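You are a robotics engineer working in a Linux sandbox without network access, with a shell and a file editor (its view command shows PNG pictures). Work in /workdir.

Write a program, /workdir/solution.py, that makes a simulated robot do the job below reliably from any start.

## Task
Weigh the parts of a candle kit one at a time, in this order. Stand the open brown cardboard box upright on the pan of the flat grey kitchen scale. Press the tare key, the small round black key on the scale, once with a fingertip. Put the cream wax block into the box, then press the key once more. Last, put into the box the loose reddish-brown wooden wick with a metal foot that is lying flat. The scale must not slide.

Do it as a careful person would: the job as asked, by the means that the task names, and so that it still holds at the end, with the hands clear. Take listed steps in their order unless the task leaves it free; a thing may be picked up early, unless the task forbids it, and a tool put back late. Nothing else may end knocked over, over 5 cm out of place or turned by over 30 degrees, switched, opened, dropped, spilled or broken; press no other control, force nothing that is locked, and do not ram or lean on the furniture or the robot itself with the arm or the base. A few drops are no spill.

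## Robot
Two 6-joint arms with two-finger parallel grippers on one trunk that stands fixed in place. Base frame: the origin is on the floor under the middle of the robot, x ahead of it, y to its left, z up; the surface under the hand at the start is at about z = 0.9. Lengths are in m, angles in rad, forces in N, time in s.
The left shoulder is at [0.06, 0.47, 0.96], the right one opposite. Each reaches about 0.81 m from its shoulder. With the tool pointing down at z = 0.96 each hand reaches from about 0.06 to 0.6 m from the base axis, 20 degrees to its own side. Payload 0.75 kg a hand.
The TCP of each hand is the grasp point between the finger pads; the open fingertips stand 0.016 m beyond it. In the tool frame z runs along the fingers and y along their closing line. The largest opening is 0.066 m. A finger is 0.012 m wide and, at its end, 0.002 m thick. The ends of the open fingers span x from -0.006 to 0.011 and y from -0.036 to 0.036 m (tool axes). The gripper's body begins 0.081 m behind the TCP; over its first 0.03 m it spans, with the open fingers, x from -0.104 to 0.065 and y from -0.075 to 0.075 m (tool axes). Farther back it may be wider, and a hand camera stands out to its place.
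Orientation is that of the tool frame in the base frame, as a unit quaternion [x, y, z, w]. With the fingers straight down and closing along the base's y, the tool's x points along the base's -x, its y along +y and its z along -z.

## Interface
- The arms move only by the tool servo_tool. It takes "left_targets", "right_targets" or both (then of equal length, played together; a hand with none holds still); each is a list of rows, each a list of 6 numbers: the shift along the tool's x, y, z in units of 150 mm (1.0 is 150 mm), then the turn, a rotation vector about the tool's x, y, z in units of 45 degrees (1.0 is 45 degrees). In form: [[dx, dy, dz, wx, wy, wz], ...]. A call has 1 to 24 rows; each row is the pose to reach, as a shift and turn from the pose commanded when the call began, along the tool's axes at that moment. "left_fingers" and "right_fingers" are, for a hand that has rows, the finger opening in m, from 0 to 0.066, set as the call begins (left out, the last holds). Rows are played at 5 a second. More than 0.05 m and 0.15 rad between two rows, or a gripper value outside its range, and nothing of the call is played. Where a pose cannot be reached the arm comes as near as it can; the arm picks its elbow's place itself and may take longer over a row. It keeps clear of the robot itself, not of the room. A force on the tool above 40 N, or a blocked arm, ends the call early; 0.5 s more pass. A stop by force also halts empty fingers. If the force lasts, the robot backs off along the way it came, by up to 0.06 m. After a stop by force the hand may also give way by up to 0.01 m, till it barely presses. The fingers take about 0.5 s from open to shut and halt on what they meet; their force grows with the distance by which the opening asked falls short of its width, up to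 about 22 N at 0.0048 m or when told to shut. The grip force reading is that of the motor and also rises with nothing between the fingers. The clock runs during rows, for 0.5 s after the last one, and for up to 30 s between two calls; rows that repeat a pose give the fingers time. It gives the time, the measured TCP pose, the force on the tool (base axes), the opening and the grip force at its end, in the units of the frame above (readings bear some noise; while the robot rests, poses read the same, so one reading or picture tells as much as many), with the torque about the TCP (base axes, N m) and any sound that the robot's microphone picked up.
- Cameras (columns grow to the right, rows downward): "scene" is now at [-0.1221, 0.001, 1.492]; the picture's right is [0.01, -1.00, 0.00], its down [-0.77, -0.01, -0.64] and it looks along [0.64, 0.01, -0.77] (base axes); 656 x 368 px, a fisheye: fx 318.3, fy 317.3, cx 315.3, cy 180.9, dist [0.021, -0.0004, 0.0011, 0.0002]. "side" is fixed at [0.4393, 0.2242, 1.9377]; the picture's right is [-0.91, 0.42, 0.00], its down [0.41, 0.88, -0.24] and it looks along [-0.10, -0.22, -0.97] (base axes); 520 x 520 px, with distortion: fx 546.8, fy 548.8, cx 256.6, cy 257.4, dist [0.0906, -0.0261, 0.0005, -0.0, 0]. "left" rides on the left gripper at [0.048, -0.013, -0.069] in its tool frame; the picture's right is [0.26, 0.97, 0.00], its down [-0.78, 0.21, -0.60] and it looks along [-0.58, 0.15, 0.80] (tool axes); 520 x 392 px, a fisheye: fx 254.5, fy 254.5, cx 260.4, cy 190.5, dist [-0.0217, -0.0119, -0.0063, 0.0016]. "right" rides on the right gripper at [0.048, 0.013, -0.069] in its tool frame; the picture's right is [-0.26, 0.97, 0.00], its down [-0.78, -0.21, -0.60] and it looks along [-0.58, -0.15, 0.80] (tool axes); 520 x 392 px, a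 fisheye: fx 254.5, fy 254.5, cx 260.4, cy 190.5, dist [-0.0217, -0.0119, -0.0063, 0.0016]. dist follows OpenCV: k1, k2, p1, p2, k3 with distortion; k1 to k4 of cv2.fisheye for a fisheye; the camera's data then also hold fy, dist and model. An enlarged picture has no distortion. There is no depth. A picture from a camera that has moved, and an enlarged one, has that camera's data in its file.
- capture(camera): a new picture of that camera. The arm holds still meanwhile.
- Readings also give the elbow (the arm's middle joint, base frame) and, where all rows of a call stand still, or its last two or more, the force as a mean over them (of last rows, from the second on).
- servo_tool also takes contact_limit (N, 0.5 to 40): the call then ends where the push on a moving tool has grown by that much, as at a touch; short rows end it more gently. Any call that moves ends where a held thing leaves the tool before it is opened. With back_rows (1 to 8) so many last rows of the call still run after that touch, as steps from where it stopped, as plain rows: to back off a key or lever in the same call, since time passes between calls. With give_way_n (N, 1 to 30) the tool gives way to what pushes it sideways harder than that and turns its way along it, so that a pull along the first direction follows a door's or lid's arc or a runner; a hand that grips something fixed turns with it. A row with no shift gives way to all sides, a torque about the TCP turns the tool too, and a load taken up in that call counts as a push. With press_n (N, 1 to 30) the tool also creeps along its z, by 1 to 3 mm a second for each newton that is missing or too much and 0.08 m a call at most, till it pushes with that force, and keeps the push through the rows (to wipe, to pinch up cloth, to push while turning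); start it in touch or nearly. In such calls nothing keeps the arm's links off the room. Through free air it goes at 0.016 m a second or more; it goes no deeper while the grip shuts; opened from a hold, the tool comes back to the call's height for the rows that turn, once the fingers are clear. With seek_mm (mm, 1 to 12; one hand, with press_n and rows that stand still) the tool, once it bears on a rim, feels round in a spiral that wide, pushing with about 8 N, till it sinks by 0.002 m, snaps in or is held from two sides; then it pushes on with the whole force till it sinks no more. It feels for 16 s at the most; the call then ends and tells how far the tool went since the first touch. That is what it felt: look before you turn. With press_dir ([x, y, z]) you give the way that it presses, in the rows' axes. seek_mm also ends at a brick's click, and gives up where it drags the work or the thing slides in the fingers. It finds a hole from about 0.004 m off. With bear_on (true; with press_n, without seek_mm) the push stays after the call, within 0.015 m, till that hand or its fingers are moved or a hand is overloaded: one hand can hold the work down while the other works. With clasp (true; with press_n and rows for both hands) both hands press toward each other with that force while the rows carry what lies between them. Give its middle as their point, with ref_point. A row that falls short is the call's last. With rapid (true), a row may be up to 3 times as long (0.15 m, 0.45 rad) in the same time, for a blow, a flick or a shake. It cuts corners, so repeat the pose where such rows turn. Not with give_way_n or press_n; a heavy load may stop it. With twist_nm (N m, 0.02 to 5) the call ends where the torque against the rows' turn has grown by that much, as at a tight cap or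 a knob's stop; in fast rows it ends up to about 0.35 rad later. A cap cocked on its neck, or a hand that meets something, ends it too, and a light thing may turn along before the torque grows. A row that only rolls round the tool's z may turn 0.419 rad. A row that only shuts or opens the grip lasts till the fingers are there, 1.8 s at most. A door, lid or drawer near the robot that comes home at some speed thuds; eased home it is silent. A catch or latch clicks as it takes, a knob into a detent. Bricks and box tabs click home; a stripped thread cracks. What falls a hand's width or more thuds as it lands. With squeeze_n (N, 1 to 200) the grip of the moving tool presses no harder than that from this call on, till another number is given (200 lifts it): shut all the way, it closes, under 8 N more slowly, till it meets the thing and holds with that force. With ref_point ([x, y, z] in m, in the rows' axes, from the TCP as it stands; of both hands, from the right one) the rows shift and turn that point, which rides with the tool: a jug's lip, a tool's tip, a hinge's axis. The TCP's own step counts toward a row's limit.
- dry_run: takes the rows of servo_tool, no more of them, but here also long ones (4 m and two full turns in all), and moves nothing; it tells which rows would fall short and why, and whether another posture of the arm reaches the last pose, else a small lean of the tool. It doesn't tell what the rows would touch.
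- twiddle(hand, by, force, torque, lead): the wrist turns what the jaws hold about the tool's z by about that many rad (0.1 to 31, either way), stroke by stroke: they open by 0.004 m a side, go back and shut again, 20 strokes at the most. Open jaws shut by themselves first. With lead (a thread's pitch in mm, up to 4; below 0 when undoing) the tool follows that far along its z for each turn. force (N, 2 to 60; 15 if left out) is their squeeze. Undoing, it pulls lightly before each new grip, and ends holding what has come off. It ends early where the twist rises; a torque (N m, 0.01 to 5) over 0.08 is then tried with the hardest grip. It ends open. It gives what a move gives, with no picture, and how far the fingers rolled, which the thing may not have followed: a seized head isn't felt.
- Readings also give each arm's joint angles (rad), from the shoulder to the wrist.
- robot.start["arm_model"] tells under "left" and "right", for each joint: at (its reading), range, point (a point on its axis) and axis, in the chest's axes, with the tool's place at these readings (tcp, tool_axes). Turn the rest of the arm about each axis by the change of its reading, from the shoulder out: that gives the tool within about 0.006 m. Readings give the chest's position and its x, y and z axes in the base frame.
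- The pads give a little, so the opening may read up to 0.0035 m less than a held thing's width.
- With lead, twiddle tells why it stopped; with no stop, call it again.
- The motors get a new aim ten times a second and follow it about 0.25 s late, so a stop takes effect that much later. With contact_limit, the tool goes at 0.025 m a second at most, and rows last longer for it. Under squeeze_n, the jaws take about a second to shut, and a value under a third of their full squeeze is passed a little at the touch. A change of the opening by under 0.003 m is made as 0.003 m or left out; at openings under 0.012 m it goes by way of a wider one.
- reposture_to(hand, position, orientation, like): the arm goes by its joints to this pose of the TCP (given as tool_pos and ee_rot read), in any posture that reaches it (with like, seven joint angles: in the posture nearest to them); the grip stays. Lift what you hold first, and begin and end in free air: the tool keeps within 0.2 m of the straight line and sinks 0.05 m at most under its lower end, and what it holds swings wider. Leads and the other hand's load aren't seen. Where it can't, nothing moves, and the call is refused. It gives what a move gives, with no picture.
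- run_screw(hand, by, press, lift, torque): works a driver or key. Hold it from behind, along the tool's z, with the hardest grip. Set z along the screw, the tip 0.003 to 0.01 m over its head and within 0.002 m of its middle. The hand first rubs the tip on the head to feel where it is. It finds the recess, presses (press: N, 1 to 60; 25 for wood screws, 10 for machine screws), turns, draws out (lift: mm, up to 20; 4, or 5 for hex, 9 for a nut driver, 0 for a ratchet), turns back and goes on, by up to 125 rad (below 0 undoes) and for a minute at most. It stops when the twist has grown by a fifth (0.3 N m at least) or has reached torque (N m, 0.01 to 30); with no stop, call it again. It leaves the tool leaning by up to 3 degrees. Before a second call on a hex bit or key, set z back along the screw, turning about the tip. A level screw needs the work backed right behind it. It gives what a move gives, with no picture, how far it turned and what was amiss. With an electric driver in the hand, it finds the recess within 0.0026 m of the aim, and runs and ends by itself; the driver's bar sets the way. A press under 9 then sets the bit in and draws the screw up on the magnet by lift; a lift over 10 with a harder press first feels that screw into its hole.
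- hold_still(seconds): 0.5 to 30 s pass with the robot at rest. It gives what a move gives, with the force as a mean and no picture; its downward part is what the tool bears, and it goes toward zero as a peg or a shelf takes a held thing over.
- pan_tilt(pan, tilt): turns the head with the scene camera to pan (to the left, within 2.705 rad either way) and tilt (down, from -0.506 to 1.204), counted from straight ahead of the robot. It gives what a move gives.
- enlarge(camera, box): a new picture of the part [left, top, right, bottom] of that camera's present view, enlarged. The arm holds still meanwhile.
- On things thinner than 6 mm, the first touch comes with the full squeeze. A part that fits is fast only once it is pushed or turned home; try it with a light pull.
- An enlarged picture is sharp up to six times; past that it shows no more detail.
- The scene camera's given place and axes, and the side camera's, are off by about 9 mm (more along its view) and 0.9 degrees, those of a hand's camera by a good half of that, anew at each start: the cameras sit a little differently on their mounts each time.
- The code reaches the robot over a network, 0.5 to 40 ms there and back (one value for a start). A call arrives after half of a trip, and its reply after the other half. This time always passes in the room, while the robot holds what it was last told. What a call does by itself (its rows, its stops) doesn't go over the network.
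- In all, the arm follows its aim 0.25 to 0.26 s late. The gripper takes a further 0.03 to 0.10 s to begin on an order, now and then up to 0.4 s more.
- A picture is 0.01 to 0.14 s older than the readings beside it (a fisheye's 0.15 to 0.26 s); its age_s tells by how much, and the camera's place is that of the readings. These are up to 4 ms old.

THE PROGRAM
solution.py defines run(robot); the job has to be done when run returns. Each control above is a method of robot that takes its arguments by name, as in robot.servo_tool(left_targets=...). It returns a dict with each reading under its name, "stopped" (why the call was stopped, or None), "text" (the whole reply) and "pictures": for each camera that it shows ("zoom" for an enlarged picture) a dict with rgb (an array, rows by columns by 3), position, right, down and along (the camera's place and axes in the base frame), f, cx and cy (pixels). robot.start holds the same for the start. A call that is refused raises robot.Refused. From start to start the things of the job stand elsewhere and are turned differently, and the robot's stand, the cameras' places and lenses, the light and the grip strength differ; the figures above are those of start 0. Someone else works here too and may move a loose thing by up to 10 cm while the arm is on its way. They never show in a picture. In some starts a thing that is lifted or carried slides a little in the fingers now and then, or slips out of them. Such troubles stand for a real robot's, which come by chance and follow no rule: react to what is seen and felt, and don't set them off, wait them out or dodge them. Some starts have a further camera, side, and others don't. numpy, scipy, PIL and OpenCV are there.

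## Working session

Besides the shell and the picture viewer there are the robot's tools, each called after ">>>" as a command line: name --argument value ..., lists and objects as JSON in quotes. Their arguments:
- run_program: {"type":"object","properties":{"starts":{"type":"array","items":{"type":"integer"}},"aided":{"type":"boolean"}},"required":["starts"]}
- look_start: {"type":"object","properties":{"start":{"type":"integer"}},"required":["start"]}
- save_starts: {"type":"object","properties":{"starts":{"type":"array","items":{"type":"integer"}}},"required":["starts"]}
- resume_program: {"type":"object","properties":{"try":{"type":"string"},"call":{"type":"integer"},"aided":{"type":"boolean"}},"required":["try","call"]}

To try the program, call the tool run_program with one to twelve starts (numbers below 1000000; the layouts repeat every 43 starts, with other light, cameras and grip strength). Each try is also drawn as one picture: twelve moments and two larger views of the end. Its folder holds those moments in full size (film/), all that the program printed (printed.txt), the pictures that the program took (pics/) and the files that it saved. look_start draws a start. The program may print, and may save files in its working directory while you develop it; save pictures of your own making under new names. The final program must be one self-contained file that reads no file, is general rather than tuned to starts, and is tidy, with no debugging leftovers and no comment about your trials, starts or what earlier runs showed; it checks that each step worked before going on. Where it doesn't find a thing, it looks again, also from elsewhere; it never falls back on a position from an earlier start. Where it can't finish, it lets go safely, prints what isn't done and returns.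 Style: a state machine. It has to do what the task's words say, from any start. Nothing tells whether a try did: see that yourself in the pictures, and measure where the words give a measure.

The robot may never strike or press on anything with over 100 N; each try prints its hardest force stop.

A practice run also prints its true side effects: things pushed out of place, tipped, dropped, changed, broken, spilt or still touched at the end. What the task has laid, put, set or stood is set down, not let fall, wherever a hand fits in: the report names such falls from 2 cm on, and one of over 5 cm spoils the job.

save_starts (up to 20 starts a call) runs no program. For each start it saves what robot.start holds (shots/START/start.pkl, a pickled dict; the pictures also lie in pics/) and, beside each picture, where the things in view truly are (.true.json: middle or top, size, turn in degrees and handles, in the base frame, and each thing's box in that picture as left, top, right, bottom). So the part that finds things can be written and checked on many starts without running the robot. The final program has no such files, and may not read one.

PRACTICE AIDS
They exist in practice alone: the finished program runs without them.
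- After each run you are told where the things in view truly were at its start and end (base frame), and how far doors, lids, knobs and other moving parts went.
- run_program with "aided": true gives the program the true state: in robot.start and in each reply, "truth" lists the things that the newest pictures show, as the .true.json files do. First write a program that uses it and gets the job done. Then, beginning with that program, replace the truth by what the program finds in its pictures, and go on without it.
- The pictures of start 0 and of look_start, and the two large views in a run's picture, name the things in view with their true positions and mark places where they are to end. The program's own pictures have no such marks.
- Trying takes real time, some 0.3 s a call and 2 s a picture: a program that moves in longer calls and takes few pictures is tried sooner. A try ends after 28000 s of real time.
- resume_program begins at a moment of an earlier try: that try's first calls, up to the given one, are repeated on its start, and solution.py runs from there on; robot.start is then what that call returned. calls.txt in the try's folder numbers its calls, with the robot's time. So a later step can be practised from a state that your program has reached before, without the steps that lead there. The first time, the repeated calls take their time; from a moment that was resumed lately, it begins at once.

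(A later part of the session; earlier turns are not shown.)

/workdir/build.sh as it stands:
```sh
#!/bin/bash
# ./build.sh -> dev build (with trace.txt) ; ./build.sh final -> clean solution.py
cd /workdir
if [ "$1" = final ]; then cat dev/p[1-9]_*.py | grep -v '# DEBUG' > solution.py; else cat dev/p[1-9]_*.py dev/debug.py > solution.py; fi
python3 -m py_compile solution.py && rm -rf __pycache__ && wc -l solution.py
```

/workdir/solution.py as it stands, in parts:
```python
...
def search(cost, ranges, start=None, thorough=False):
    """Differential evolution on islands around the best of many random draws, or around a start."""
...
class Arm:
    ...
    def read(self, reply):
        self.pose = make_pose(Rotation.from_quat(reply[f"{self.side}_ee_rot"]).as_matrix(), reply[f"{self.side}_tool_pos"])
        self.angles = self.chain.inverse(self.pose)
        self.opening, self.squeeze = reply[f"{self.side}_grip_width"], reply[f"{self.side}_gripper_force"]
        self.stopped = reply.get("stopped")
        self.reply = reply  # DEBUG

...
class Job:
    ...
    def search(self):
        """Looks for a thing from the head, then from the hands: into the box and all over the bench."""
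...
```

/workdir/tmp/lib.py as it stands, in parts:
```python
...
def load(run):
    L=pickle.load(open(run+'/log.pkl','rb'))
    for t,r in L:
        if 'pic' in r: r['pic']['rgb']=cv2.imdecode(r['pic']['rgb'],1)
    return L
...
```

>>> run_program --starts '[160,161,162,163,164,165,167,168,169,170,171,172]' --aided true

```text
start 160: the program ran to its end; ended at 286 s after 162 calls; force stops 0; side effects: none; picture: runs/032_start160/film.png
truly, at the start (base frame, m): open gift box middle [0.396, 0.14, 0.945], turned -3.0 degrees; kitchen scale pan top [0.508, -0.08, 0.918], turned -90.0 degrees; kitchen scale tare button middle [0.404, -0.135, 0.919], slid to -0.0 (shut 0.0, open 0.002); wax block middle [0.566, -0.267, 0.914], turned 113.0 degrees; spare wooden wick middle [0.444, -0.25, 0.904], turned -90.0 degrees; kitchen scale middle [0.49, -0.08, 0.909], turned -90.0 degrees; ink pad middle [0.549, -0.395, 0.907], turned -90.0 degrees; wax tap middle [0.67, 0.257, 1.118], turned to 0.0 degrees (shut 0.0, open 90.0)
truly, at the end (base frame, m): open gift box middle [0.508, -0.079, 0.963], turned 0.0 degrees; kitchen scale pan top [0.508, -0.08, 0.918], turned -90.0 degrees; kitchen scale tare button middle [0.404, -0.135, 0.919], slid to -0.0 (shut 0.0, open 0.002); wax block middle [0.512, -0.077, 0.936], turned -180.0 degrees; spare wooden wick middle [0.505, -0.084, 0.95], turned 140.0 degrees; kitchen scale middle [0.49, -0.08, 0.909], turned -90.0 degrees; thank-you card middle [0.555, -0.525, 0.9], turned -96.0 degrees; ink pad middle [0.549, -0.395, 0.907], turned -90.0 degrees
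truly, parts that move: kitchen scale tare button slides from 0 (shut) to 2 (open) mm: -0 at the start, -0 to 2 on the way, -0 at the end; wax tap turns from 0 (shut) to 90 (open) degrees: 0 at the start, 0 to 0 on the way, 0 at the end; wick drawer slides from 0 (shut) to 360 (open) mm: 0 at the start, 0 to 0 on the way, 0 at the end; melter heat dial turns from 0 (shut) to 180 (open) degrees: 0 at the start, 0 to 0 on the way, 0 at the end; melter switch turns from 0 (shut) to 50 (open) degrees: -0 at the start, -0 to -0 on the way, -0 at the end; ink pad lid turns from 0 (shut) to 180 (open) degrees: 180 at the start, 180 to 180 on the way, 180 at the end; mould drawer slides from 0 (shut) to 360 (open) mm: 0 at the start, 0 to 0 on the way, 0 at the end; small spray bottle trigger turns from 0 (shut) to 20 (open) degrees: -0 at the start, -0 to -0 on the way, -0 at the end
Done: stand the box on the pan
Done: tare the box
Done: put the wax into the box
Done: tare the wax
Done: put the wick into the box

start 161: the program ran to its end; ended at 293 s after 155 calls; force stops 0; side effects: none; picture: runs/032_start161/film.png
truly, at the start (base frame, m): open gift box middle [0.415, 0.287, 0.945], turned -150.0 degrees; kitchen scale pan top [0.486, 0.021, 0.918], turned 0.0 degrees; kitchen scale tare button middle [0.541, -0.083, 0.919], slid to -0.0 (shut 0.0, open 0.002); wax block middle [0.592, -0.208, 0.914], turned -125.0 degrees; spare wooden wick middle [0.444, -0.2, 0.904], turned -90.0 degrees; kitchen scale middle [0.486, 0.003, 0.909], turned 0.0 degrees; thank-you card middle [0.555, -0.475, 0.9], turned -96.0 degrees; ink pad middle [0.549, -0.345, 0.907], turned -90.0 degrees; mould drawer middle [0.453, -0.46, 0.775], slid to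 0.0 (shut 0.0, open 0.36); ink pad lid middle [0.622, -0.345, 0.903], turned to 180.0 degrees (shut 0.0, open 180.0); small flat lid mould middle [0.623, -0.63, 0.905], turned -90.0 degrees
truly, at the end (base frame, m): open gift box middle [0.484, 0.023, 0.963], turned -180.0 degrees; kitchen scale pan top [0.486, 0.021, 0.918], turned 0.0 degrees; kitchen scale tare button middle [0.541, -0.083, 0.919], slid to -0.0 (shut 0.0, open 0.002); wax block middle [0.496, 0.032, 0.936], turned -92.0 degrees; spare wooden wick middle [0.482, 0.024, 0.955], turned 105.0 degrees; kitchen scale middle [0.486, 0.003, 0.909], turned 0.0 degrees; thank-you card middle [0.555, -0.475, 0.9], turned -96.0 degrees; ink pad middle [0.549, -0.345, 0.907], turned -90.0 degrees
truly, parts that move: kitchen scale tare button slides from 0 (shut) to 2 (open) mm: -0 at the start, -0 to 2 on the way, -0 at the end; mould drawer slides from 0 (shut) to 360 (open) mm: 0 at the start, 0 to 0 on the way, 0 at the end; ink pad lid turns from 0 (shut) to 180 (open) degrees: 180 at the start, 180 to 180 on the way, 180 at the end; wax tap turns from 0 (shut) to 90 (open) degrees: 0 at the start, 0 to 0 on the way, 0 at the end; melter switch turns from 0 (shut) to 50 (open) degrees: -0 at the start, -0 to -0 on the way, -0 at the end; melter heat dial turns from 0 (shut) to 180 (open) degrees: 0 at the start, 0 to 0 on the way, 0 at the end; wick drawer slides from 0 (shut) to 360 (open) mm: 0 at the start, 0 to 0 on the way, 0 at the end; small spray bottle trigger turns from 0 (shut) to 20 (open) degrees: -0 at the start, -0 to -0 on the way, -0 at the end
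Done: stand the box on the pan
Done: tare the box
Done: put the wax into the box
Done: tare the wax
Done: put the wick into the box

start 162: the program ran to its end; ended at 381 s after 201 calls; force stops 0; side effects: none; picture: runs/032_start162/film.png
truly, at the start (base frame, m): open gift box middle [0.343, 0.163, 0.945], turned -95.0 degrees; kitchen scale pan top [0.523, -0.091, 0.918], turned -91.0 degrees; kitchen scale tare button middle [0.418, -0.145, 0.919], slid to -0.0 (shut 0.0, open 0.002); wax block middle [0.575, -0.276, 0.914], turned -84.0 degrees; spare wooden wick middle [0.444, -0.25, 0.904], turned -90.0 degrees; kitchen scale middle [0.505, -0.091, 0.909], turned -91.0 degrees; wax tap middle [0.67, 0.257, 1.118], turned to 0.0 degrees (shut 0.0, open 90.0); wick drawer middle [0.453, 0.07, 0.775], slid to 0.0 (shut 0.0, open 0.36)
truly, at the end (base frame, m): open gift box middle [0.525, -0.089, 0.963], turned -91.0 degrees; kitchen scale pan top [0.523, -0.091, 0.918], turned -91.0 degrees; kitchen scale tare button middle [0.419, -0.145, 0.919], slid to -0.0 (shut 0.0, open 0.002); wax block middle [0.533, -0.089, 0.936], turned 179.0 degrees; spare wooden wick middle [0.515, -0.094, 0.95], turned 136.0 degrees; kitchen scale middle [0.505, -0.091, 0.909], turned -91.0 degrees; thank-you card middle [0.555, -0.525, 0.9], turned -96.0 degrees; ink pad middle [0.549, -0.395, 0.907], turned -90.0 degrees
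truly, parts that move: kitchen scale tare button slides from 0 (shut) to 2 (open) mm: -0 at the start, -0 to 2 on the way, -0 at the end; wax tap turns from 0 (shut) to 90 (open) degrees: 0 at the start, 0 to 0 on the way, 0 at the end; wick drawer slides from 0 (shut) to 360 (open) mm: 0 at the start, 0 to 0 on the way, 0 at the end; melter heat dial turns from 0 (shut) to 180 (open) degrees: 0 at the start, 0 to 0 on the way, 0 at the end; melter switch turns from 0 (shut) to 50 (open) degrees: -0 at the start, -0 to -0 on the way, -0 at the end; ink pad lid turns from 0 (shut) to 180 (open) degrees: 180 at the start, 180 to 180 on the way, 180 at the end; fragrance pump slides from 0 (shut) to 13 (open) mm: -0 at the start, -0 to -0 on the way, -0 at the end; mould drawer slides from 0 (shut) to 360 (open) mm: 0 at the start, 0 to 0 on the way, 0 at the end
Done: stand the box on the pan
Setback in AIM_AT_KEY: the box is not where it was
Done: stand the box on the pan
Done: tare the box
Done: put the wax into the box
Done: tare the wax
Done: put the wick into the box

start 163: the program ran to its end; ended at 326 s after 161 calls; force stops 0; side effects: none; picture: runs/032_start163/film.png
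truly, at the start (base frame, m): open gift box middle [0.489, 0.25, 0.945], turned 10.0 degrees; kitchen scale pan top [0.459, 0.052, 0.918], turned 94.0 degrees; kitchen scale tare button middle [0.559, 0.113, 0.919], slid to -0.0 (shut 0.0, open 0.002); wax block middle [0.576, -0.097, 0.914], turned -165.0 degrees; spare wooden wick middle [0.444, -0.1, 0.904], turned -90.0 degrees; kitchen scale middle [0.477, 0.053, 0.909], turned 94.0 degrees; thank-you card middle [0.555, -0.375, 0.9], turned -96.0 degrees; small flat lid mould middle [0.623, -0.53, 0.905], turned -90.0 degrees; ink pad middle [0.549, -0.245, 0.907], turned -90.0 degrees; mould drawer middle [0.453, -0.36, 0.775], slid to 0.0 (shut 0.0, open 0.36); wick drawer middle [0.453, 0.22, 0.775], slid to 0.0 (shut 0.0, open 0.36); wax tap middle [0.67, 0.408, 1.118], turned to 0.0 degrees (shut 0.0, open 90.0); flat pot lid middle [0.618, -0.645, 0.903], turned -90.0 degrees; small candle middle [0.688, -0.453, 0.933], turned 10.0 degrees
truly, at the end (base frame, m): open gift box middle [0.457, 0.049, 0.963], turned -86.0 degrees; kitchen scale pan top [0.459, 0.052, 0.918], turned 94.0 degrees; kitchen scale tare button middle [0.559, 0.113, 0.919], slid to -0.0 (shut 0.0, open 0.002); wax block middle [0.463, 0.059, 0.936], turned -95.0 degrees; spare wooden wick middle [0.454, 0.052, 0.959], turned 83.0 degrees; kitchen scale middle [0.477, 0.053, 0.909], turned 94.0 degrees; wax tap middle [0.67, 0.408, 1.118], turned to 0.0 degrees (shut 0.0, open 90.0)
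truly, parts that move: kitchen scale tare button slides from 0 (shut) to 2 (open) mm: -0 at the start, -0 to 2 on the way, -0 at the end; mould drawer slides from 0 (shut) to 360 (open) mm: 0 at the start, 0 to 0 on the way, 0 at the end; wick drawer slides from 0 (shut) to 360 (open) mm: 0 at the start, 0 to 0 on the way, 0 at the end; wax tap turns from 0 (shut) to 90 (open) degrees: 0 at the start, 0 to 0 on the way, 0 at the end; melter heat dial turns from 0 (shut) to 180 (open) degrees: 0 at the start, 0 to 0 on the way, 0 at the end; melter switch turns from 0 (shut) to 50 (open) degrees: -0 at the start, -0 to -0 on the way, -0 at the end; fragrance pump slides from 0 (shut) to 13 (open) mm: -0 at the start, -0 to -0 on the way, -0 at the end; ink pad lid turns from 0 (shut) to 180 (open) degrees: 180 at the start, 180 to 180 on the way, 180 at the end
Done: stand the box on the pan
Done: tare the box
Done: put the wax into the box
Done: tare the wax
Done: put the wick into the box

start 164: the program ran to its end; ended at 388 s after 194 calls; force stops 0; side effects: none; picture: runs/032_start164/film.png
truly, at the start (base frame, m): open gift box middle [0.476, 0.283, 0.945], turned -47.0 degrees; kitchen scale pan top [0.471, 0.069, 0.918], turned 87.0 degrees; kitchen scale tare button middle [0.578, 0.118, 0.919], slid to -0.0 (shut 0.0, open 0.002); wax block middle [0.641, -0.186, 0.914], turned 109.0 degrees; spare wooden wick middle [0.494, -0.15, 0.904], turned -90.0 degrees; kitchen scale middle [0.489, 0.068, 0.909], turned 87.0 degrees; thank-you card middle [0.605, -0.425, 0.9], turned -96.0 degrees; ink pad middle [0.599, -0.295, 0.907], turned -90.0 degrees; mould drawer middle [0.503, -0.41, 0.775], slid to 0.0 (shut 0.0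, open 0.36)
truly, at the end (base frame, m): open gift box middle [0.469, 0.067, 0.963], turned -92.0 degrees; kitchen scale pan top [0.471, 0.069, 0.918], turned 87.0 degrees; kitchen scale tare button middle [0.578, 0.118, 0.919], slid to -0.0 (shut 0.0, open 0.002); wax block middle [0.468, 0.068, 0.936], turned -1.0 degrees; spare wooden wick middle [0.473, 0.056, 0.96], turned -159.0 degrees; kitchen scale middle [0.489, 0.068, 0.909], turned 87.0 degrees
truly, parts that move: kitchen scale tare button slides from 0 (shut) to 2 (open) mm: -0 at the start, -0 to 2 on the way, -0 at the end; mould drawer slides from 0 (shut) to 360 (open) mm: 0 at the start, 0 to 0 on the way, 0 at the end; wax tap turns from 0 (shut) to 90 (open) degrees: 0 at the start, 0 to 0 on the way, 0 at the end; wick drawer slides from 0 (shut) to 360 (open) mm: 0 at the start, 0 to 0 on the way, 0 at the end; melter heat dial turns from 0 (shut) to 180 (open) degrees: 0 at the start, 0 to 0 on the way, 0 at the end; melter switch turns from 0 (shut) to 50 (open) degrees: -0 at the start, -0 to -0 on the way, -0 at the end; fragrance pump slides from 0 (shut) to 13 (open) mm: -0 at the start, -0 to -0 on the way, -0 at the end; ink pad lid turns from 0 (shut) to 180 (open) degrees: 180 at the start, 180 to 180 on the way, 180 at the end
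Done: stand the box on the pan
Done: tare the box
Done: put the wax into the box
Done: tare the wax
Done: put the wick into the box

start 165: the program ran to its end; ended at 266 s after 152 calls; force stops 0; side effects: none; picture: runs/032_start165/film.png
truly, at the start (base frame, m): open gift box middle [0.319, 0.095, 0.945], turned -4.0 degrees; kitchen scale pan top [0.458, -0.073, 0.918], turned -89.0 degrees; kitchen scale tare button middle [0.355, -0.13, 0.919], slid to -0.0 (shut 0.0, open 0.002); wax block middle [0.571, -0.272, 0.914], turned -48.0 degrees; spare wooden wick middle [0.444, -0.25, 0.904], turned -90.0 degrees; kitchen scale middle [0.44, -0.073, 0.909], turned -89.0 degrees; wax tap middle [0.67, 0.258, 1.118], turned to 0.0 degrees (shut 0.0, open 90.0)
truly, at the end (base frame, m): open gift box middle [0.461, -0.073, 0.963], turned 1.0 degrees; kitchen scale pan top [0.458, -0.073, 0.918], turned -89.0 degrees; kitchen scale tare button middle [0.355, -0.13, 0.919], slid to -0.0 (shut 0.0, open 0.002); wax block middle [0.458, -0.072, 0.936], turned 1.0 degrees; spare wooden wick middle [0.467, -0.077, 0.95], turned -137.0 degrees; kitchen scale middle [0.44, -0.073, 0.909], turned -89.0 degrees; thank-you card middle [0.555, -0.525, 0.9], turned -96.0 degrees; ink pad middle [0.549, -0.395, 0.907], turned -90.0 degrees
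truly, parts that move: kitchen scale tare button slides from 0 (shut) to 2 (open) mm: -0 at the start, -0 to 2 on the way, -0 at the end; wax tap turns from 0 (shut) to 90 (open) degrees: 0 at the start, 0 to 0 on the way, 0 at the end; wick drawer slides from 0 (shut) to 360 (open) mm: 0 at the start, 0 to 0 on the way, 0 at the end; ink pad lid turns from 0 (shut) to 180 (open) degrees: 180 at the start, 180 to 180 on the way, 180 at the end; melter heat dial turns from 0 (shut) to 180 (open) degrees: 0 at the start, 0 to 0 on the way, 0 at the end; mould drawer slides from 0 (shut) to 360 (open) mm: 0 at the start, 0 to 0 on the way, 0 at the end; small spray bottle trigger turns from 0 (shut) to 20 (open) degrees: -0 at the start, -0 to -0 on the way, -0 at the end; fourth pin of the small stand slides from -10 (shut) to 15 (open) mm: 0 at the start, 0 to 0 on the way, 0 at the end
Done: stand the box on the pan
Done: tare the box
Done: put the wax into the box
Done: tare the wax
Done: put the wick into the box

start 167: the program ran to its end; ended at 276 s after 149 calls; force stops 0; side effects: none; picture: runs/032_start167/film.png
truly, at the start (base frame, m): open gift box middle [0.409, 0.117, 0.945], turned 124.0 degrees; kitchen scale pan top [0.4, -0.11, 0.918], turned -83.0 degrees; kitchen scale tare button middle [0.304, -0.177, 0.919], slid to -0.0 (shut 0.0, open 0.002); wax block middle [0.572, -0.289, 0.914], turned 4.0 degrees; spare wooden wick middle [0.444, -0.25, 0.904], turned -90.0 degrees; kitchen scale middle [0.382, -0.112, 0.909], turned -83.0 degrees; ink pad middle [0.549, -0.395, 0.907], turned -90.0 degrees; wax tap middle [0.67, 0.258, 1.118], turned to 0.0 degrees (shut 0.0, open 90.0)
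truly, at the end (base frame, m): open gift box middle [0.402, -0.108, 0.963], turned 97.0 degrees; kitchen scale pan top [0.4, -0.11, 0.918], turned -83.0 degrees; kitchen scale tare button middle [0.304, -0.177, 0.919], slid to -0.0 (shut 0.0, open 0.002); wax block middle [0.404, -0.107, 0.936], turned -82.0 degrees; spare wooden wick middle [0.405, -0.108, 0.95], turned -129.0 degrees; kitchen scale middle [0.382, -0.112, 0.909], turned -83.0 degrees; thank-you card middle [0.555, -0.525, 0.9], turned -96.0 degrees; ink pad middle [0.549, -0.395, 0.907], turned -90.0 degrees
truly, parts that move: kitchen scale tare button slides from 0 (shut) to 2 (open) mm: -0 at the start, -0 to 2 on the way, -0 at the end; wax tap turns from 0 (shut) to 90 (open) degrees: 0 at the start, 0 to 0 on the way, 0 at the end; wick drawer slides from 0 (shut) to 360 (open) mm: 0 at the start, 0 to 0 on the way, 0 at the end; melter heat dial turns from 0 (shut) to 180 (open) degrees: 0 at the start, 0 to 0 on the way, 0 at the end; melter switch turns from 0 (shut) to 50 (open) degrees: -0 at the start, -0 to -0 on the way, -0 at the end; ink pad lid turns from 0 (shut) to 180 (open) degrees: 180 at the start, 180 to 180 on the way, 180 at the end; mould drawer slides from 0 (shut) to 360 (open) mm: 0 at the start, 0 to 0 on the way, 0 at the end; small spray bottle trigger turns from 0 (shut) to 20 (open) degrees: -0 at the start, -0 to -0 on the way, -0 at the end
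Done: stand the box on the pan
Done: tare the box
Done: put the wax into the box
Done: tare the wax
Done: put the wick into the box

start 168: the program ran to its end; ended at 313 s after 162 calls; force stops 0; side effects: none; picture: runs/032_start168/film.png
truly, at the start (base frame, m): open gift box middle [0.403, 0.277, 0.945], turned -80.0 degrees; kitchen scale pan top [0.464, 0.057, 0.918], turned 84.0 degrees; kitchen scale tare button middle [0.573, 0.101, 0.919], slid to -0.0 (shut 0.0, open 0.002); wax block middle [0.465, -0.177, 0.914], turned 90.0 degrees; spare wooden wick middle [0.444, -0.1, 0.904], turned -90.0 degrees; kitchen scale middle [0.482, 0.055, 0.909], turned 84.0 degrees; thank-you card middle [0.555, -0.375, 0.9], turned -96.0 degrees; small flat lid mould middle [0.623, -0.53, 0.905], turned -90.0 degrees; ink pad middle [0.549, -0.245, 0.907], turned -90.0 degrees; mould drawer middle [0.453, -0.36, 0.775], slid to 0.0 (shut 0.0, open 0.36); wax tap middle [0.67, 0.408, 1.118], turned to 0.0 degrees (shut 0.0, open 90.0); wick drawer middle [0.453, 0.22, 0.775], slid to 0.0 (shut 0.0, open 0.36); flat pot lid middle [0.618, -0.645, 0.903], turned -90.0 degrees; small candle middle [0.688, -0.453, 0.933], turned 10.0 degrees
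truly, at the end (base frame, m): open gift box middle [0.461, 0.055, 0.963], turned -95.0 degrees; kitchen scale pan top [0.464, 0.057, 0.918], turned 84.0 degrees; kitchen scale tare button middle [0.573, 0.101, 0.919], slid to -0.0 (shut 0.0, open 0.002); wax block middle [0.467, 0.071, 0.936], turned -99.0 degrees; spare wooden wick middle [0.459, 0.054, 0.958], turned 174.0 degrees; kitchen scale middle [0.482, 0.055, 0.909], turned 84.0 degrees; wax tap middle [0.67, 0.408, 1.118], turned to 0.0 degrees (shut 0.0, open 90.0); thank-you card middle [0.555, -0.375, 0.9], turned -96.0 degrees
truly, parts that move: kitchen scale tare button slides from 0 (shut) to 2 (open) mm: -0 at the start, -0 to 2 on the way, -0 at the end; mould drawer slides from 0 (shut) to 360 (open) mm: 0 at the start, 0 to 0 on the way, 0 at the end; wax tap turns from 0 (shut) to 90 (open) degrees: 0 at the start, 0 to 0 on the way, 0 at the end; wick drawer slides from 0 (shut) to 360 (open) mm: 0 at the start, 0 to 0 on the way, 0 at the end; melter heat dial turns from 0 (shut) to 180 (open) degrees: 0 at the start, 0 to 0 on the way, 0 at the end; melter switch turns from 0 (shut) to 50 (open) degrees: -0 at the start, -0 to -0 on the way, -0 at the end; ink pad lid turns from 0 (shut) to 180 (open) degrees: 180 at the start, 180 to 180 on the way, 180 at the end; fragrance pump slides from 0 (shut) to 13 (open) mm: -0 at the start, -0 to -0 on the way, -0 at the end
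Done: stand the box on the pan
Done: tare the box
Done: put the wax into the box
Done: tare the wax
Done: put the wick into the box

start 169: the program ran to its end; ended at 330 s after 166 calls; force stops 0; side effects: none; picture: runs/032_start169/film.png
truly, at the start (base frame, m): open gift box middle [0.47, 0.242, 0.945], turned -80.0 degrees; kitchen scale pan top [0.554, -0.001, 0.918], turned 89.0 degrees; kitchen scale tare button middle [0.659, 0.052, 0.919], slid to -0.0 (shut 0.0, open 0.002); wax block middle [0.629, -0.178, 0.914], turned -147.0 degrees; spare wooden wick middle [0.494, -0.2, 0.904], turned -90.0 degrees; kitchen scale middle [0.572, -0.001, 0.909], turned 89.0 degrees; thank-you card middle [0.605, -0.475, 0.9], turned -96.0 degrees; ink pad middle [0.599, -0.345, 0.907], turned -90.0 degrees; mould drawer middle [0.503, -0.46, 0.775], slid to 0.0 (shut 0.0, open 0.36)
truly, at the end (base frame, m): open gift box middle [0.55, -0.006, 0.963], turned -92.0 degrees; kitchen scale pan top [0.554, -0.001, 0.918], turned 89.0 degrees; kitchen scale tare button middle [0.659, 0.052, 0.919], slid to -0.0 (shut 0.0, open 0.002); wax block middle [0.567, 0.005, 0.936], turned -102.0 degrees; spare wooden wick middle [0.549, 0.004, 0.951], turned 124.0 degrees; kitchen scale middle [0.572, -0.001, 0.909], turned 89.0 degrees
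truly, parts that move: kitchen scale tare button slides from 0 (shut) to 2 (open) mm: -0 at the start, -0 to 2 on the way, -0 at the end; mould drawer slides from 0 (shut) to 360 (open) mm: 0 at the start, 0 to 0 on the way, 0 at the end; wax tap turns from 0 (shut) to 90 (open) degrees: 0 at the start, 0 to 0 on the way, 0 at the end; melter switch turns from 0 (shut) to 50 (open) degrees: -0 at the start, -0 to -0 on the way, -0 at the end; melter heat dial turns from 0 (shut) to 180 (open) degrees: 0 at the start, 0 to 0 on the way, 0 at the end; wick drawer slides from 0 (shut) to 360 (open) mm: 0 at the start, 0 to 0 on the way, 0 at the end; fragrance pump slides from 0 (shut) to 13 (open) mm: -0 at the start, -0 to -0 on the way, -0 at the end; ink pad lid turns from 0 (shut) to 180 (open) degrees: 180 at the start, 180 to 180 on the way, 180 at the end
Done: stand the box on the pan
Done: tare the box
Done: put the wax into the box
Done: tare the wax
Done: put the wick into the box

start 170: the program ran to its end; ended at 412 s after 197 calls; force stops 0; side effects: none; picture: runs/032_start170/film.png
truly, at the start (base frame, m): open gift box middle [0.541, 0.24, 0.945], turned -81.0 degrees; kitchen scale pan top [0.595, -0.038, 0.918], turned -94.0 degrees; kitchen scale tare button middle [0.487, -0.085, 0.919], slid to -0.0 (shut 0.0, open 0.002); wax block middle [0.669, -0.21, 0.914], turned -114.0 degrees; spare wooden wick middle [0.544, -0.2, 0.904], turned -90.0 degrees; kitchen scale middle [0.577, -0.037, 0.909], turned -94.0 degrees
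truly, at the end (base frame, m): open gift box middle [0.592, -0.036, 0.963], turned -95.0 degrees; kitchen scale pan top [0.595, -0.038, 0.918], turned -94.0 degrees; kitchen scale tare button middle [0.487, -0.085, 0.919], slid to -0.0 (shut 0.0, open 0.002); wax block middle [0.611, -0.016, 0.936], turned 8.0 degrees; spare wooden wick middle [0.591, -0.03, 0.957], turned 77.0 degrees; kitchen scale middle [0.577, -0.037, 0.909], turned -94.0 degrees
truly, parts that move: kitchen scale tare button slides from 0 (shut) to 2 (open) mm: -0 at the start, -0 to 2 on the way, -0 at the end; wax tap turns from 0 (shut) to 90 (open) degrees: 0 at the start, 0 to 0 on the way, 0 at the end; melter switch turns from 0 (shut) to 50 (open) degrees: -0 at the start, -0 to -0 on the way, -0 at the end; melter heat dial turns from 0 (shut) to 180 (open) degrees: 0 at the start, 0 to 0 on the way, 0 at the end; wick drawer slides from 0 (shut) to 360 (open) mm: 0 at the start, 0 to 0 on the way, 0 at the end; ink pad lid turns from 0 (shut) to 180 (open) degrees: 180 at the start, 180 to 180 on the way, 180 at the end; mould drawer slides from 0 (shut) to 360 (open) mm: 0 at the start, 0 to 0 on the way, 0 at the end; small candle wick turns from -85 (shut) to 68 (open) degrees: 0 at the start, 0 to 0 on the way, 0 at the end
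Done: stand the box on the pan
Done: tare the box
Done: put the wax into the box
Done: tare the wax
Done: put the wick into the box

start 171: the program ran to its end; ended at 318 s after 170 calls; force stops 0; side effects: none; picture: runs/032_start171/film.png
truly, at the start (base frame, m): open gift box middle [0.437, 0.248, 0.945], turned 25.0 degrees; kitchen scale pan top [0.48, -0.029, 0.918], turned 77.0 degrees; kitchen scale tare button middle [0.594, 0.001, 0.919], slid to -0.0 (shut 0.0, open 0.002); wax block middle [0.508, -0.284, 0.914], turned -7.0 degrees; spare wooden wick middle [0.494, -0.2, 0.904], turned -90.0 degrees; kitchen scale middle [0.498, -0.033, 0.909], turned 77.0 degrees; thank-you card middle [0.605, -0.475, 0.9], turned -96.0 degrees; ink pad middle [0.599, -0.345, 0.907], turned -90.0 degrees; mould drawer middle [0.503, -0.46, 0.775], slid to 0.0 (shut 0.0, open 0.36)
truly, at the end (base frame, m): open gift box middle [0.476, -0.031, 0.963], turned 77.0 degrees; kitchen scale pan top [0.48, -0.029, 0.918], turned 77.0 degrees; kitchen scale tare button middle [0.594, 0.001, 0.919], slid to -0.0 (shut 0.0, open 0.002); wax block middle [0.478, -0.029, 0.936], turned 77.0 degrees; spare wooden wick middle [0.473, -0.029, 0.95], turned 118.0 degrees; kitchen scale middle [0.498, -0.033, 0.909], turned 77.0 degrees
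truly, parts that move: kitchen scale tare button slides from 0 (shut) to 2 (open) mm: -0 at the start, -0 to 2 on the way, -0 at the end; mould drawer slides from 0 (shut) to 360 (open) mm: 0 at the start, 0 to 0 on the way, 0 at the end; wax tap turns from 0 (shut) to 90 (open) degrees: 0 at the start, 0 to 0 on the way, 0 at the end; melter switch turns from 0 (shut) to 50 (open) degrees: -0 at the start, -0 to -0 on the way, -0 at the end; melter heat dial turns from 0 (shut) to 180 (open) degrees: 0 at the start, 0 to 0 on the way, 0 at the end; wick drawer slides from 0 (shut) to 360 (open) mm: 0 at the start, 0 to 0 on the way, 0 at the end; ink pad lid turns from 0 (shut) to 180 (open) degrees: 180 at the start, 180 to 180 on the way, 180 at the end; fragrance pump slides from 0 (shut) to 13 (open) mm: -0 at the start, -0 to -0 on the way, -0 at the end
Done: stand the box on the pan
Done: tare the box
Done: put the wax into the box
Done: tare the wax
Done: put the wick into the box

start 172: the program ran to its end; ended at 305 s after 157 calls; force stops 0; side effects: none; picture: runs/032_start172/film.png
truly, at the start (base frame, m): open gift box middle [0.44, 0.272, 0.945], turned -117.0 degrees; kitchen scale pan top [0.538, -0.023, 0.918], turned -82.0 degrees; kitchen scale tare button middle [0.443, -0.093, 0.919], slid to -0.0 (shut 0.0, open 0.002); wax block middle [0.612, -0.212, 0.914], turned -26.0 degrees; spare wooden wick middle [0.444, -0.2, 0.904], turned -90.0 degrees; kitchen scale middle [0.52, -0.026, 0.909], turned -82.0 degrees; wick drawer middle [0.453, 0.12, 0.775], slid to 0.0 (shut 0.0, open 0.36)
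truly, at the end (base frame, m): open gift box middle [0.542, -0.022, 0.963], turned 98.0 degrees; kitchen scale pan top [0.538, -0.023, 0.918], turned -82.0 degrees; kitchen scale tare button middle [0.443, -0.093, 0.919], slid to -0.0 (shut 0.0, open 0.002); wax block middle [0.553, -0.011, 0.936], turned 12.0 degrees; spare wooden wick middle [0.552, -0.024, 0.957], turned -165.0 degrees; kitchen scale middle [0.52, -0.026, 0.909], turned -82.0 degrees; thank-you card middle [0.555, -0.475, 0.9], turned -96.0 degrees; ink pad middle [0.549, -0.345, 0.907], turned -90.0 degrees
truly, parts that move: kitchen scale tare button slides from 0 (shut) to 2 (open) mm: -0 at the start, -0 to 2 on the way, -0 at the end; wick drawer slides from 0 (shut) to 360 (open) mm: 0 at the start, 0 to 0 on the way, 0 at the end; wax tap turns from 0 (shut) to 90 (open) degrees: 0 at the start, 0 to 0 on the way, 0 at the end; melter heat dial turns from 0 (shut) to 180 (open) degrees: 0 at the start, 0 to 0 on the way, 0 at the end; melter switch turns from 0 (shut) to 50 (open) degrees: -0 at the start, -0 to -0 on the way, -0 at the end; ink pad lid turns from 0 (shut) to 180 (open) degrees: 180 at the start, 180 to 180 on the way, 180 at the end; mould drawer slides from 0 (shut) to 360 (open) mm: 0 at the start, 0 to 0 on the way, 0 at the end; small spray bottle trigger turns from 0 (shut) to 20 (open) degrees: -0 at the start, -0 to -0 on the way, -0 at the end
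Done: stand the box on the pan
Done: tare the box
Done: put the wax into the box
Done: tare the wax
Done: put the wick into the box
```

```bash
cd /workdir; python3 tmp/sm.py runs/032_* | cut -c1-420
```

```text
032_start160 AP.box:r1.0/37/37 MOVED@L23 GRASP box box [ 36. -50.  0.] tilt 0 AP.box:r0.6/32/32 CA.box:r0.0/40 AI.key:r0.0/7 dr=F click dr=T AP.wax:r2.9/18/21 f11 CA.wax:r1.4/27 f8 ds=F AI.key:r0.1/8 dr=F click dr=T AP.wick:r1.6/18/39 f13 CA.wick:r1.3/38 f13 ds=F
   miss xy90 2 z90 4 zmax 7 pan ['8.8 7.'] nofit {'box': 3, 'wick': 1}
032_start161 AP.box:l0.3/22/22 CA.box:l0.0/22 AI.key:r0.4/23 dr=F click dr=T AP.wax:r5.0/17/38 f15 CA.wax:r3.5/38 f16 MOVED@L153 SET_DOWN wax box [1. 0. 0.] tilt 0 ds=F AI.key:r0.4/21 dr=F click dr=T AP.wick:r1.8/16/56 f13 CA.wick:r1.3/55 f11 ds=F
   miss xy90 2 z90 4 zmax 8 pan ['7.1 5.2'] nofit {'wax': 1}
032_start162 AP.box:r1.2/42/42 CA.box:r0.0/42 AI.key:r0.0/5 MOVED@L81 AIM_AT_KEY key box [ 21. -21.  0.] tilt 0 [L90 AIM_AT_KEY key: the box is not where it was ] AP.box:r0.4/23/23 CA.box:r0.0/23 AI.key:r0.0/4 dr=F click dr=T AP.wax:r3.2/5/28 f14 CA.wax:r2.2/27 f12 ds=F AI.key:r0.0/5 dr=F click dr=T AP.wick:r1.3/13/36 f11 CA.wick:r0.9/37 f9 ds=F
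   miss xy90 2 z90 3 zmax 6 pan ['-9.5 -16.1'] nofit {'box': 3, 'wax': 3, 'wick': 2}
032_start163 AP.box:l0.1/12/12 CA.box:l0.0/12 AI.key:l0.5/28 dl=F click dl=T AP.wax:r9.7/26/43 f18 CA.wax:r3.4/43 f16 ds=N AI.key:l0.6/28 dl=F click dl=T AP.wick:r2.9/6/50 f13 CA.wick:r1.8/50 f12 ds=N
   miss xy90 2 z90 5 zmax 9 pan ['7.7 4.8'] nofit {'box': 2, 'wax': 1}
032_start164 AP.box:l0.1/11/11 CA.box:l0.0/10 AI.key:l0.7/31 dl=N click MOVED@L97 PRESS_KEY key box [1. 0. 0.] tilt 0 dl=T AP.wax:r15.5/47/48 RELAY CA.wax:r2.6/47 AP.wax:l2.1/34/21 f8 CA.wax:l1.1/22 f8 ds=N AI.key:l0.7/31 dl=N click dl=N ds=N AP.wick:r3.7/1/49 f15 CA.wick:r3.2/50 f15 ds=N
   miss xy90 2 z90 3 zmax 7 pan ['7.2 3.1'] nofit {'wax': 1, 'wick': 3}
032_start165 AP.box:r0.3/23/23 CA.box:r0.0/23 AI.key:r0.0/4 dr=F click dr=T AP.wax:r1.7/25/25 f9 CA.wax:r0.8/20 f3 ds=F AI.key:r0.0/4 dr=F click dr=T AP.wick:r1.0/11/31 f10 CA.wick:r0.9/28 f10 ds=F
   miss xy90 1 z90 4 zmax 5 pan ['9.6 3.7'] nofit {'scale': 1, 'box': 1, 'wick': 1}
032_start167 AP.box:l0.8/37/37 CA.box:l0.3/35 AI.key:r0.0/3 dr=F click dr=T AP.wax:r3.9/6/6 f7 CA.wax:r0.8/1 f2 ds=F AI.key:r0.0/4 dr=F click dr=T AP.wick:r1.8/29/43 f11 CA.wick:r0.5/36 f9 ds=F
   miss xy90 1 z90 2 zmax 8 pan ['8.  3.5'] nofit {'wick': 2}
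032_start168 AP.box:l0.2/20/20 CA.box:l0.0/16 AI.key:l0.9/36 dl=F click dl=T AP.wax:r6.9/8/43 f18 CA.wax:r5.1/40 f17 ds=N AI.key:l0.8/34 dl=F click MOVED@L184 PRESS_KEY key box [1. 0. 0.] tilt 0 dl=T AP.wick:r2.2/12/52 f13 CA.wick:r1.7/56 f13 MOVED@L243 SET_DOWN wick box [-1. 0. 0.] tilt 0 ds=N
   miss xy90 1 z90 5 zmax 8 pan ['7.2 2.9'] nofit {}
032_start169 AP.box:l0.8/36/36 CA.box:l0.2/36 AI.key:l2.8/58 dl=F click dl=T AP.wax:r12.8/32/41 f24 CA.wax:r11.4/46 f25 MOVED@L157 SET_DOWN wax box [ 1. -1. 0.] tilt 0 ds=N AI.key:l2.8/58 dl=F click dl=N ds=N AP.wick:r2.4/21/61 f15 CA.wick:r1.9/60 f13 MOVED@L249 SET_DOWN wick box [-1. 0. 0.] tilt 0 MOVED@L250 SET_DOWN wick wax [-1. 0. 0.] tilt 0 ds=N
   miss xy90 2 z90 4 zmax 7 pan ['4.5 1.7'] nofit {'wick': 1}
032_start170 AP.box:l2.9/51/52 CA.box:l1.9/52 AI.key:r0.1/12 dr=F click dr=T AP.wax:r7.7/34/34 RELAY CA.wax:r2.9/35 AP.wax:r13.3/14/47 f24 CA.wax:r9.5/47 f22 ds=F AI.key:r0.1/12 dr=F click dr=T AP.wick:r3.7/10/53 f16 CA.wick:r3.0/56 f15 ds=F
   miss xy90 1 z90 5 zmax 10 pan ['7.5 4.5'] nofit {'wick': 1}
032_start171 AP.box:l0.5/28/28 MOVED@L23 GRASP box box [ 0. 52. 0.] tilt 0 AP.box:l0.5/29/30 CA.box:l0.1/30 AI.key:l3.0/54 dl=F click dl=T AP.wax:r2.2/16/24 f9 CA.wax:r1.1/28 f6 MOVED@L172 CHECK_PLACE wax box [-1. 0. 0.] tilt 0 ds=N AI.key:l2.9/59 dl=F click dl=T AP.wick:r1.6/13/35 f14 CA.wick:r1.2/35 f13 MOVED@L259 SET_DOWN wick box [1. 0. 0.] tilt 0 ds=N
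   miss xy90 2 z90 6 zmax 8 pan ['7.5 2.4'] nofit {'box': 1}
032_start172 AP.box:l1.5/43/44 CA.box:l0.6/40 AI.key:r0.0/6 dr=F click dr=T AP.wax:r5.7/34/34 f16 CA.wax:r3.9/35 f16 ds=F AI.key:r0.0/6 dr=F click dr=T AP.wick:r2.7/7/49 f13 CA.wick:r2.2/54 f13 ds=F
   miss xy90 2 z90 3 zmax 4 pan ['7.6 1.9'] nofit {'box': 3, 'wick': 1}
```

View /workdir/runs/032_start162/film.png

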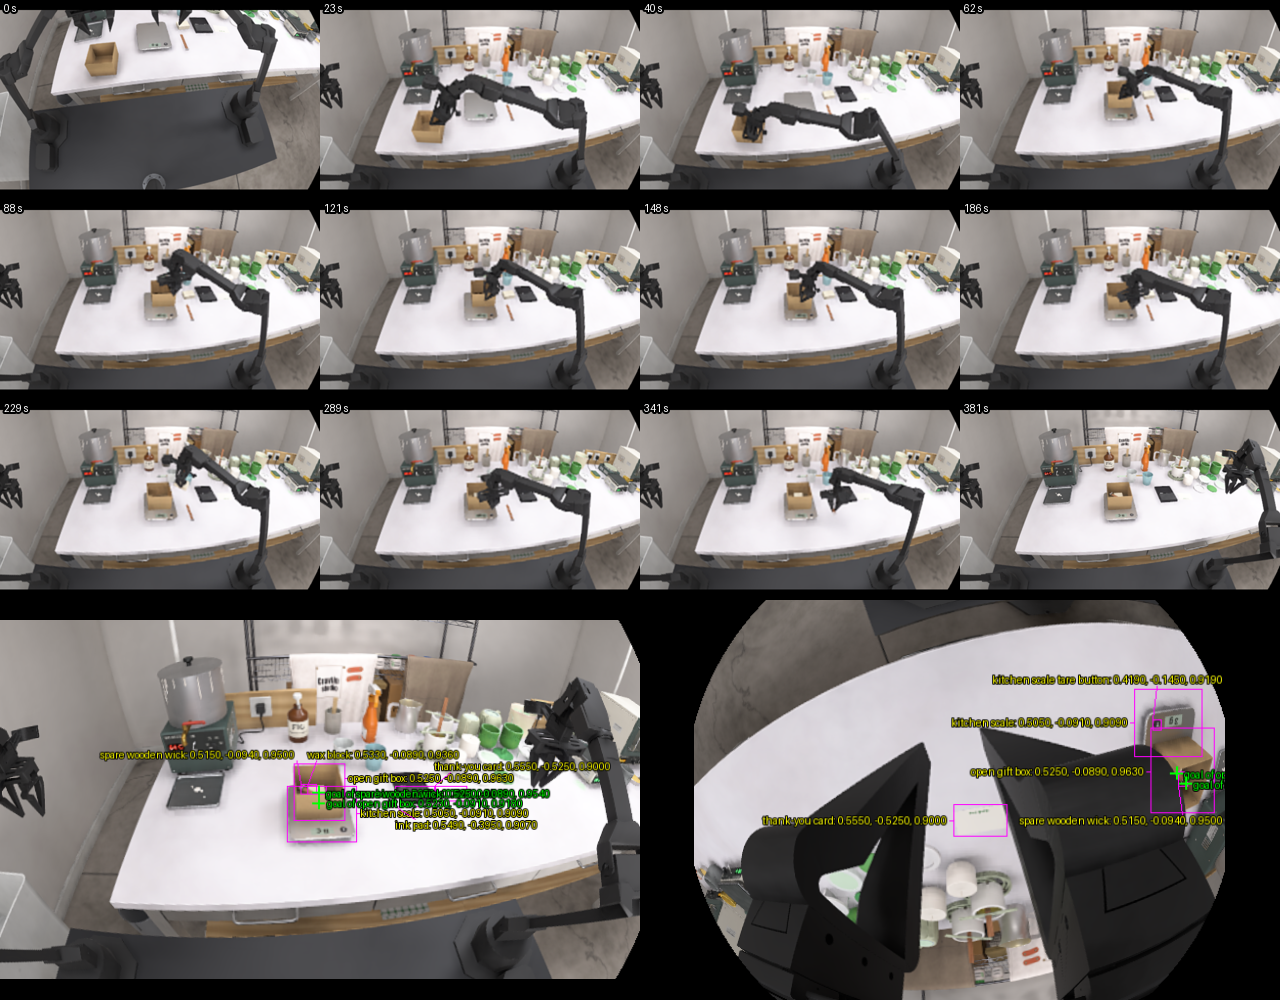

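```bash
cd /workdir && ./build.sh final && cat > tmp/lint.py <<'EOF'
import ast,re,sys,collections
src=open('solution.py').read(); tree=ast.parse(src)
names=collections.Counter(); defs={}
for n in ast.walk(tree):
    if isinstance(n,ast.Name):
        if isinstance(n.ctx,ast.Load): names[n.id]+=1
    elif isinstance(n,ast.Attribute):
        if isinstance(n.ctx,ast.Load): names[n.attr]+=1
        else: defs.setdefault(n.attr,n.lineno)
    elif isinstance(n,(ast.FunctionDef,ast.ClassDef)): defs[n.name]=n.lineno
    elif isinstance(n,(ast.Import,ast.ImportFrom)):
        for a in n.names: defs[(a.asname or a.name).split('.')[0]]=n.lineno
for n in ast.walk(tree):
    if isinstance(n,ast.Name) and isinstance(n.ctx,ast.Store): defs.setdefault(n.id,n.lineno)
print('unused',[(k,v) for k,v in defs.items() if not names[k] and not k.startswith('__') and k!='_'])
for f in ast.walk(tree):
    if isinstance(f,(ast.FunctionDef,ast.Lambda)):
        loads={n.id for n in ast.walk(f) if isinstance(n,ast.Name) and isinstance(n.ctx,ast.Load)}
        st={n.id for n in ast.walk(f) if isinstance(n,ast.Name) and isinstance(n.ctx,ast.Store)}|{a.arg for a in f.args.args}
        u=st-loads-{'_','self'}
        if u: print('local unused',getattr(f,'name','lambda'),f.lineno,u)
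import builtins
alln=set(defs)|set(dir(builtins))|{a.arg for f in ast.walk(tree) if isinstance(f,(ast.FunctionDef,ast.Lambda)) for a in f.args.args+([f.args.vararg] if f.args.vararg else [])+([f.args.kwarg] if f.args.kwarg else [])}|{h.name for h in ast.walk(tree) if isinstance(h,ast.ExceptHandler)}
print('undefined',{n.id for n in ast.walk(tree) if isinstance(n,ast.Name)}-alln)
L=src.split('\n'); print('long',[(i+1,len(l)) for i,l in enumerate(L) if len(l)>120])
print('words',[(i+1,l.strip()[:90]) for i,l in enumerate(L) if re.search(r'trace\(|DEBUG|truth|open\(|pickle|trial[s ]|start \d',l) and not 'def trace' in l])
EOF
python3 tmp/lint.py; ls shots | wc -l; python3 - <<'EOF'
import pickle,glob,collections
c=collections.Counter()
for f in glob.glob('/workdir/shots/*/start.pkl'):
    d=pickle.load(open(f,'rb')); c[tuple(sorted(d['pictures']))]+=1
print(c)
EOF
```

```text
1751 solution.py
unused [('survey', 1552), ('next_step', 1566), ('approach', 1604), ('carry', 1645), ('set_down', 1652), ('check_place', 1664), ('aim_at_key', 1679), ('press_key', 1688), ('recover', 1709), ('finish', 1722), ('give_up', 1732)]
local unused put_in_box 940 {'yaw'}
undefined set()
long [(135, 121), (343, 125), (362, 124), (375, 130), (508, 121), (523, 124), (552, 122), (615, 125), (652, 122), (690, 122), (717, 126), (718, 123), (844, 122), (892, 127), (978, 127), (1082, 121), (1085, 126), (1103, 125), (1107, 123), (1120, 122), (1135, 123), (1148, 121), (1198, 121), (1206, 121), (1257, 123), (1445, 123), (1511, 126), (1564, 124)]
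words [(605, 'traced = [outline.trace(view, relative(state), reach, box, on_black) for outline in outlin'), (764, 'trials = flocks + rng.uniform(0.4, 1.0, (islands, size, 1)) * (leaders - flocks + one - ot'), (765, 'trials = np.clip(np.where(rng.random(flocks.shape) < 0.85, trials, flocks), low, high)'), (766, 'results = rate(trials)'), (767, 'flocks, scores = np.where((results < scores)[..., None], trials, flocks), np.minimum(resul'), (1263, 'trial = self.map.copy()'), (1287, 'trial = self.map.copy()'), (1303, 'trial = self.map.copy()')]
60
Counter({('left', 'right', 'scene', 'side'): 60})
```

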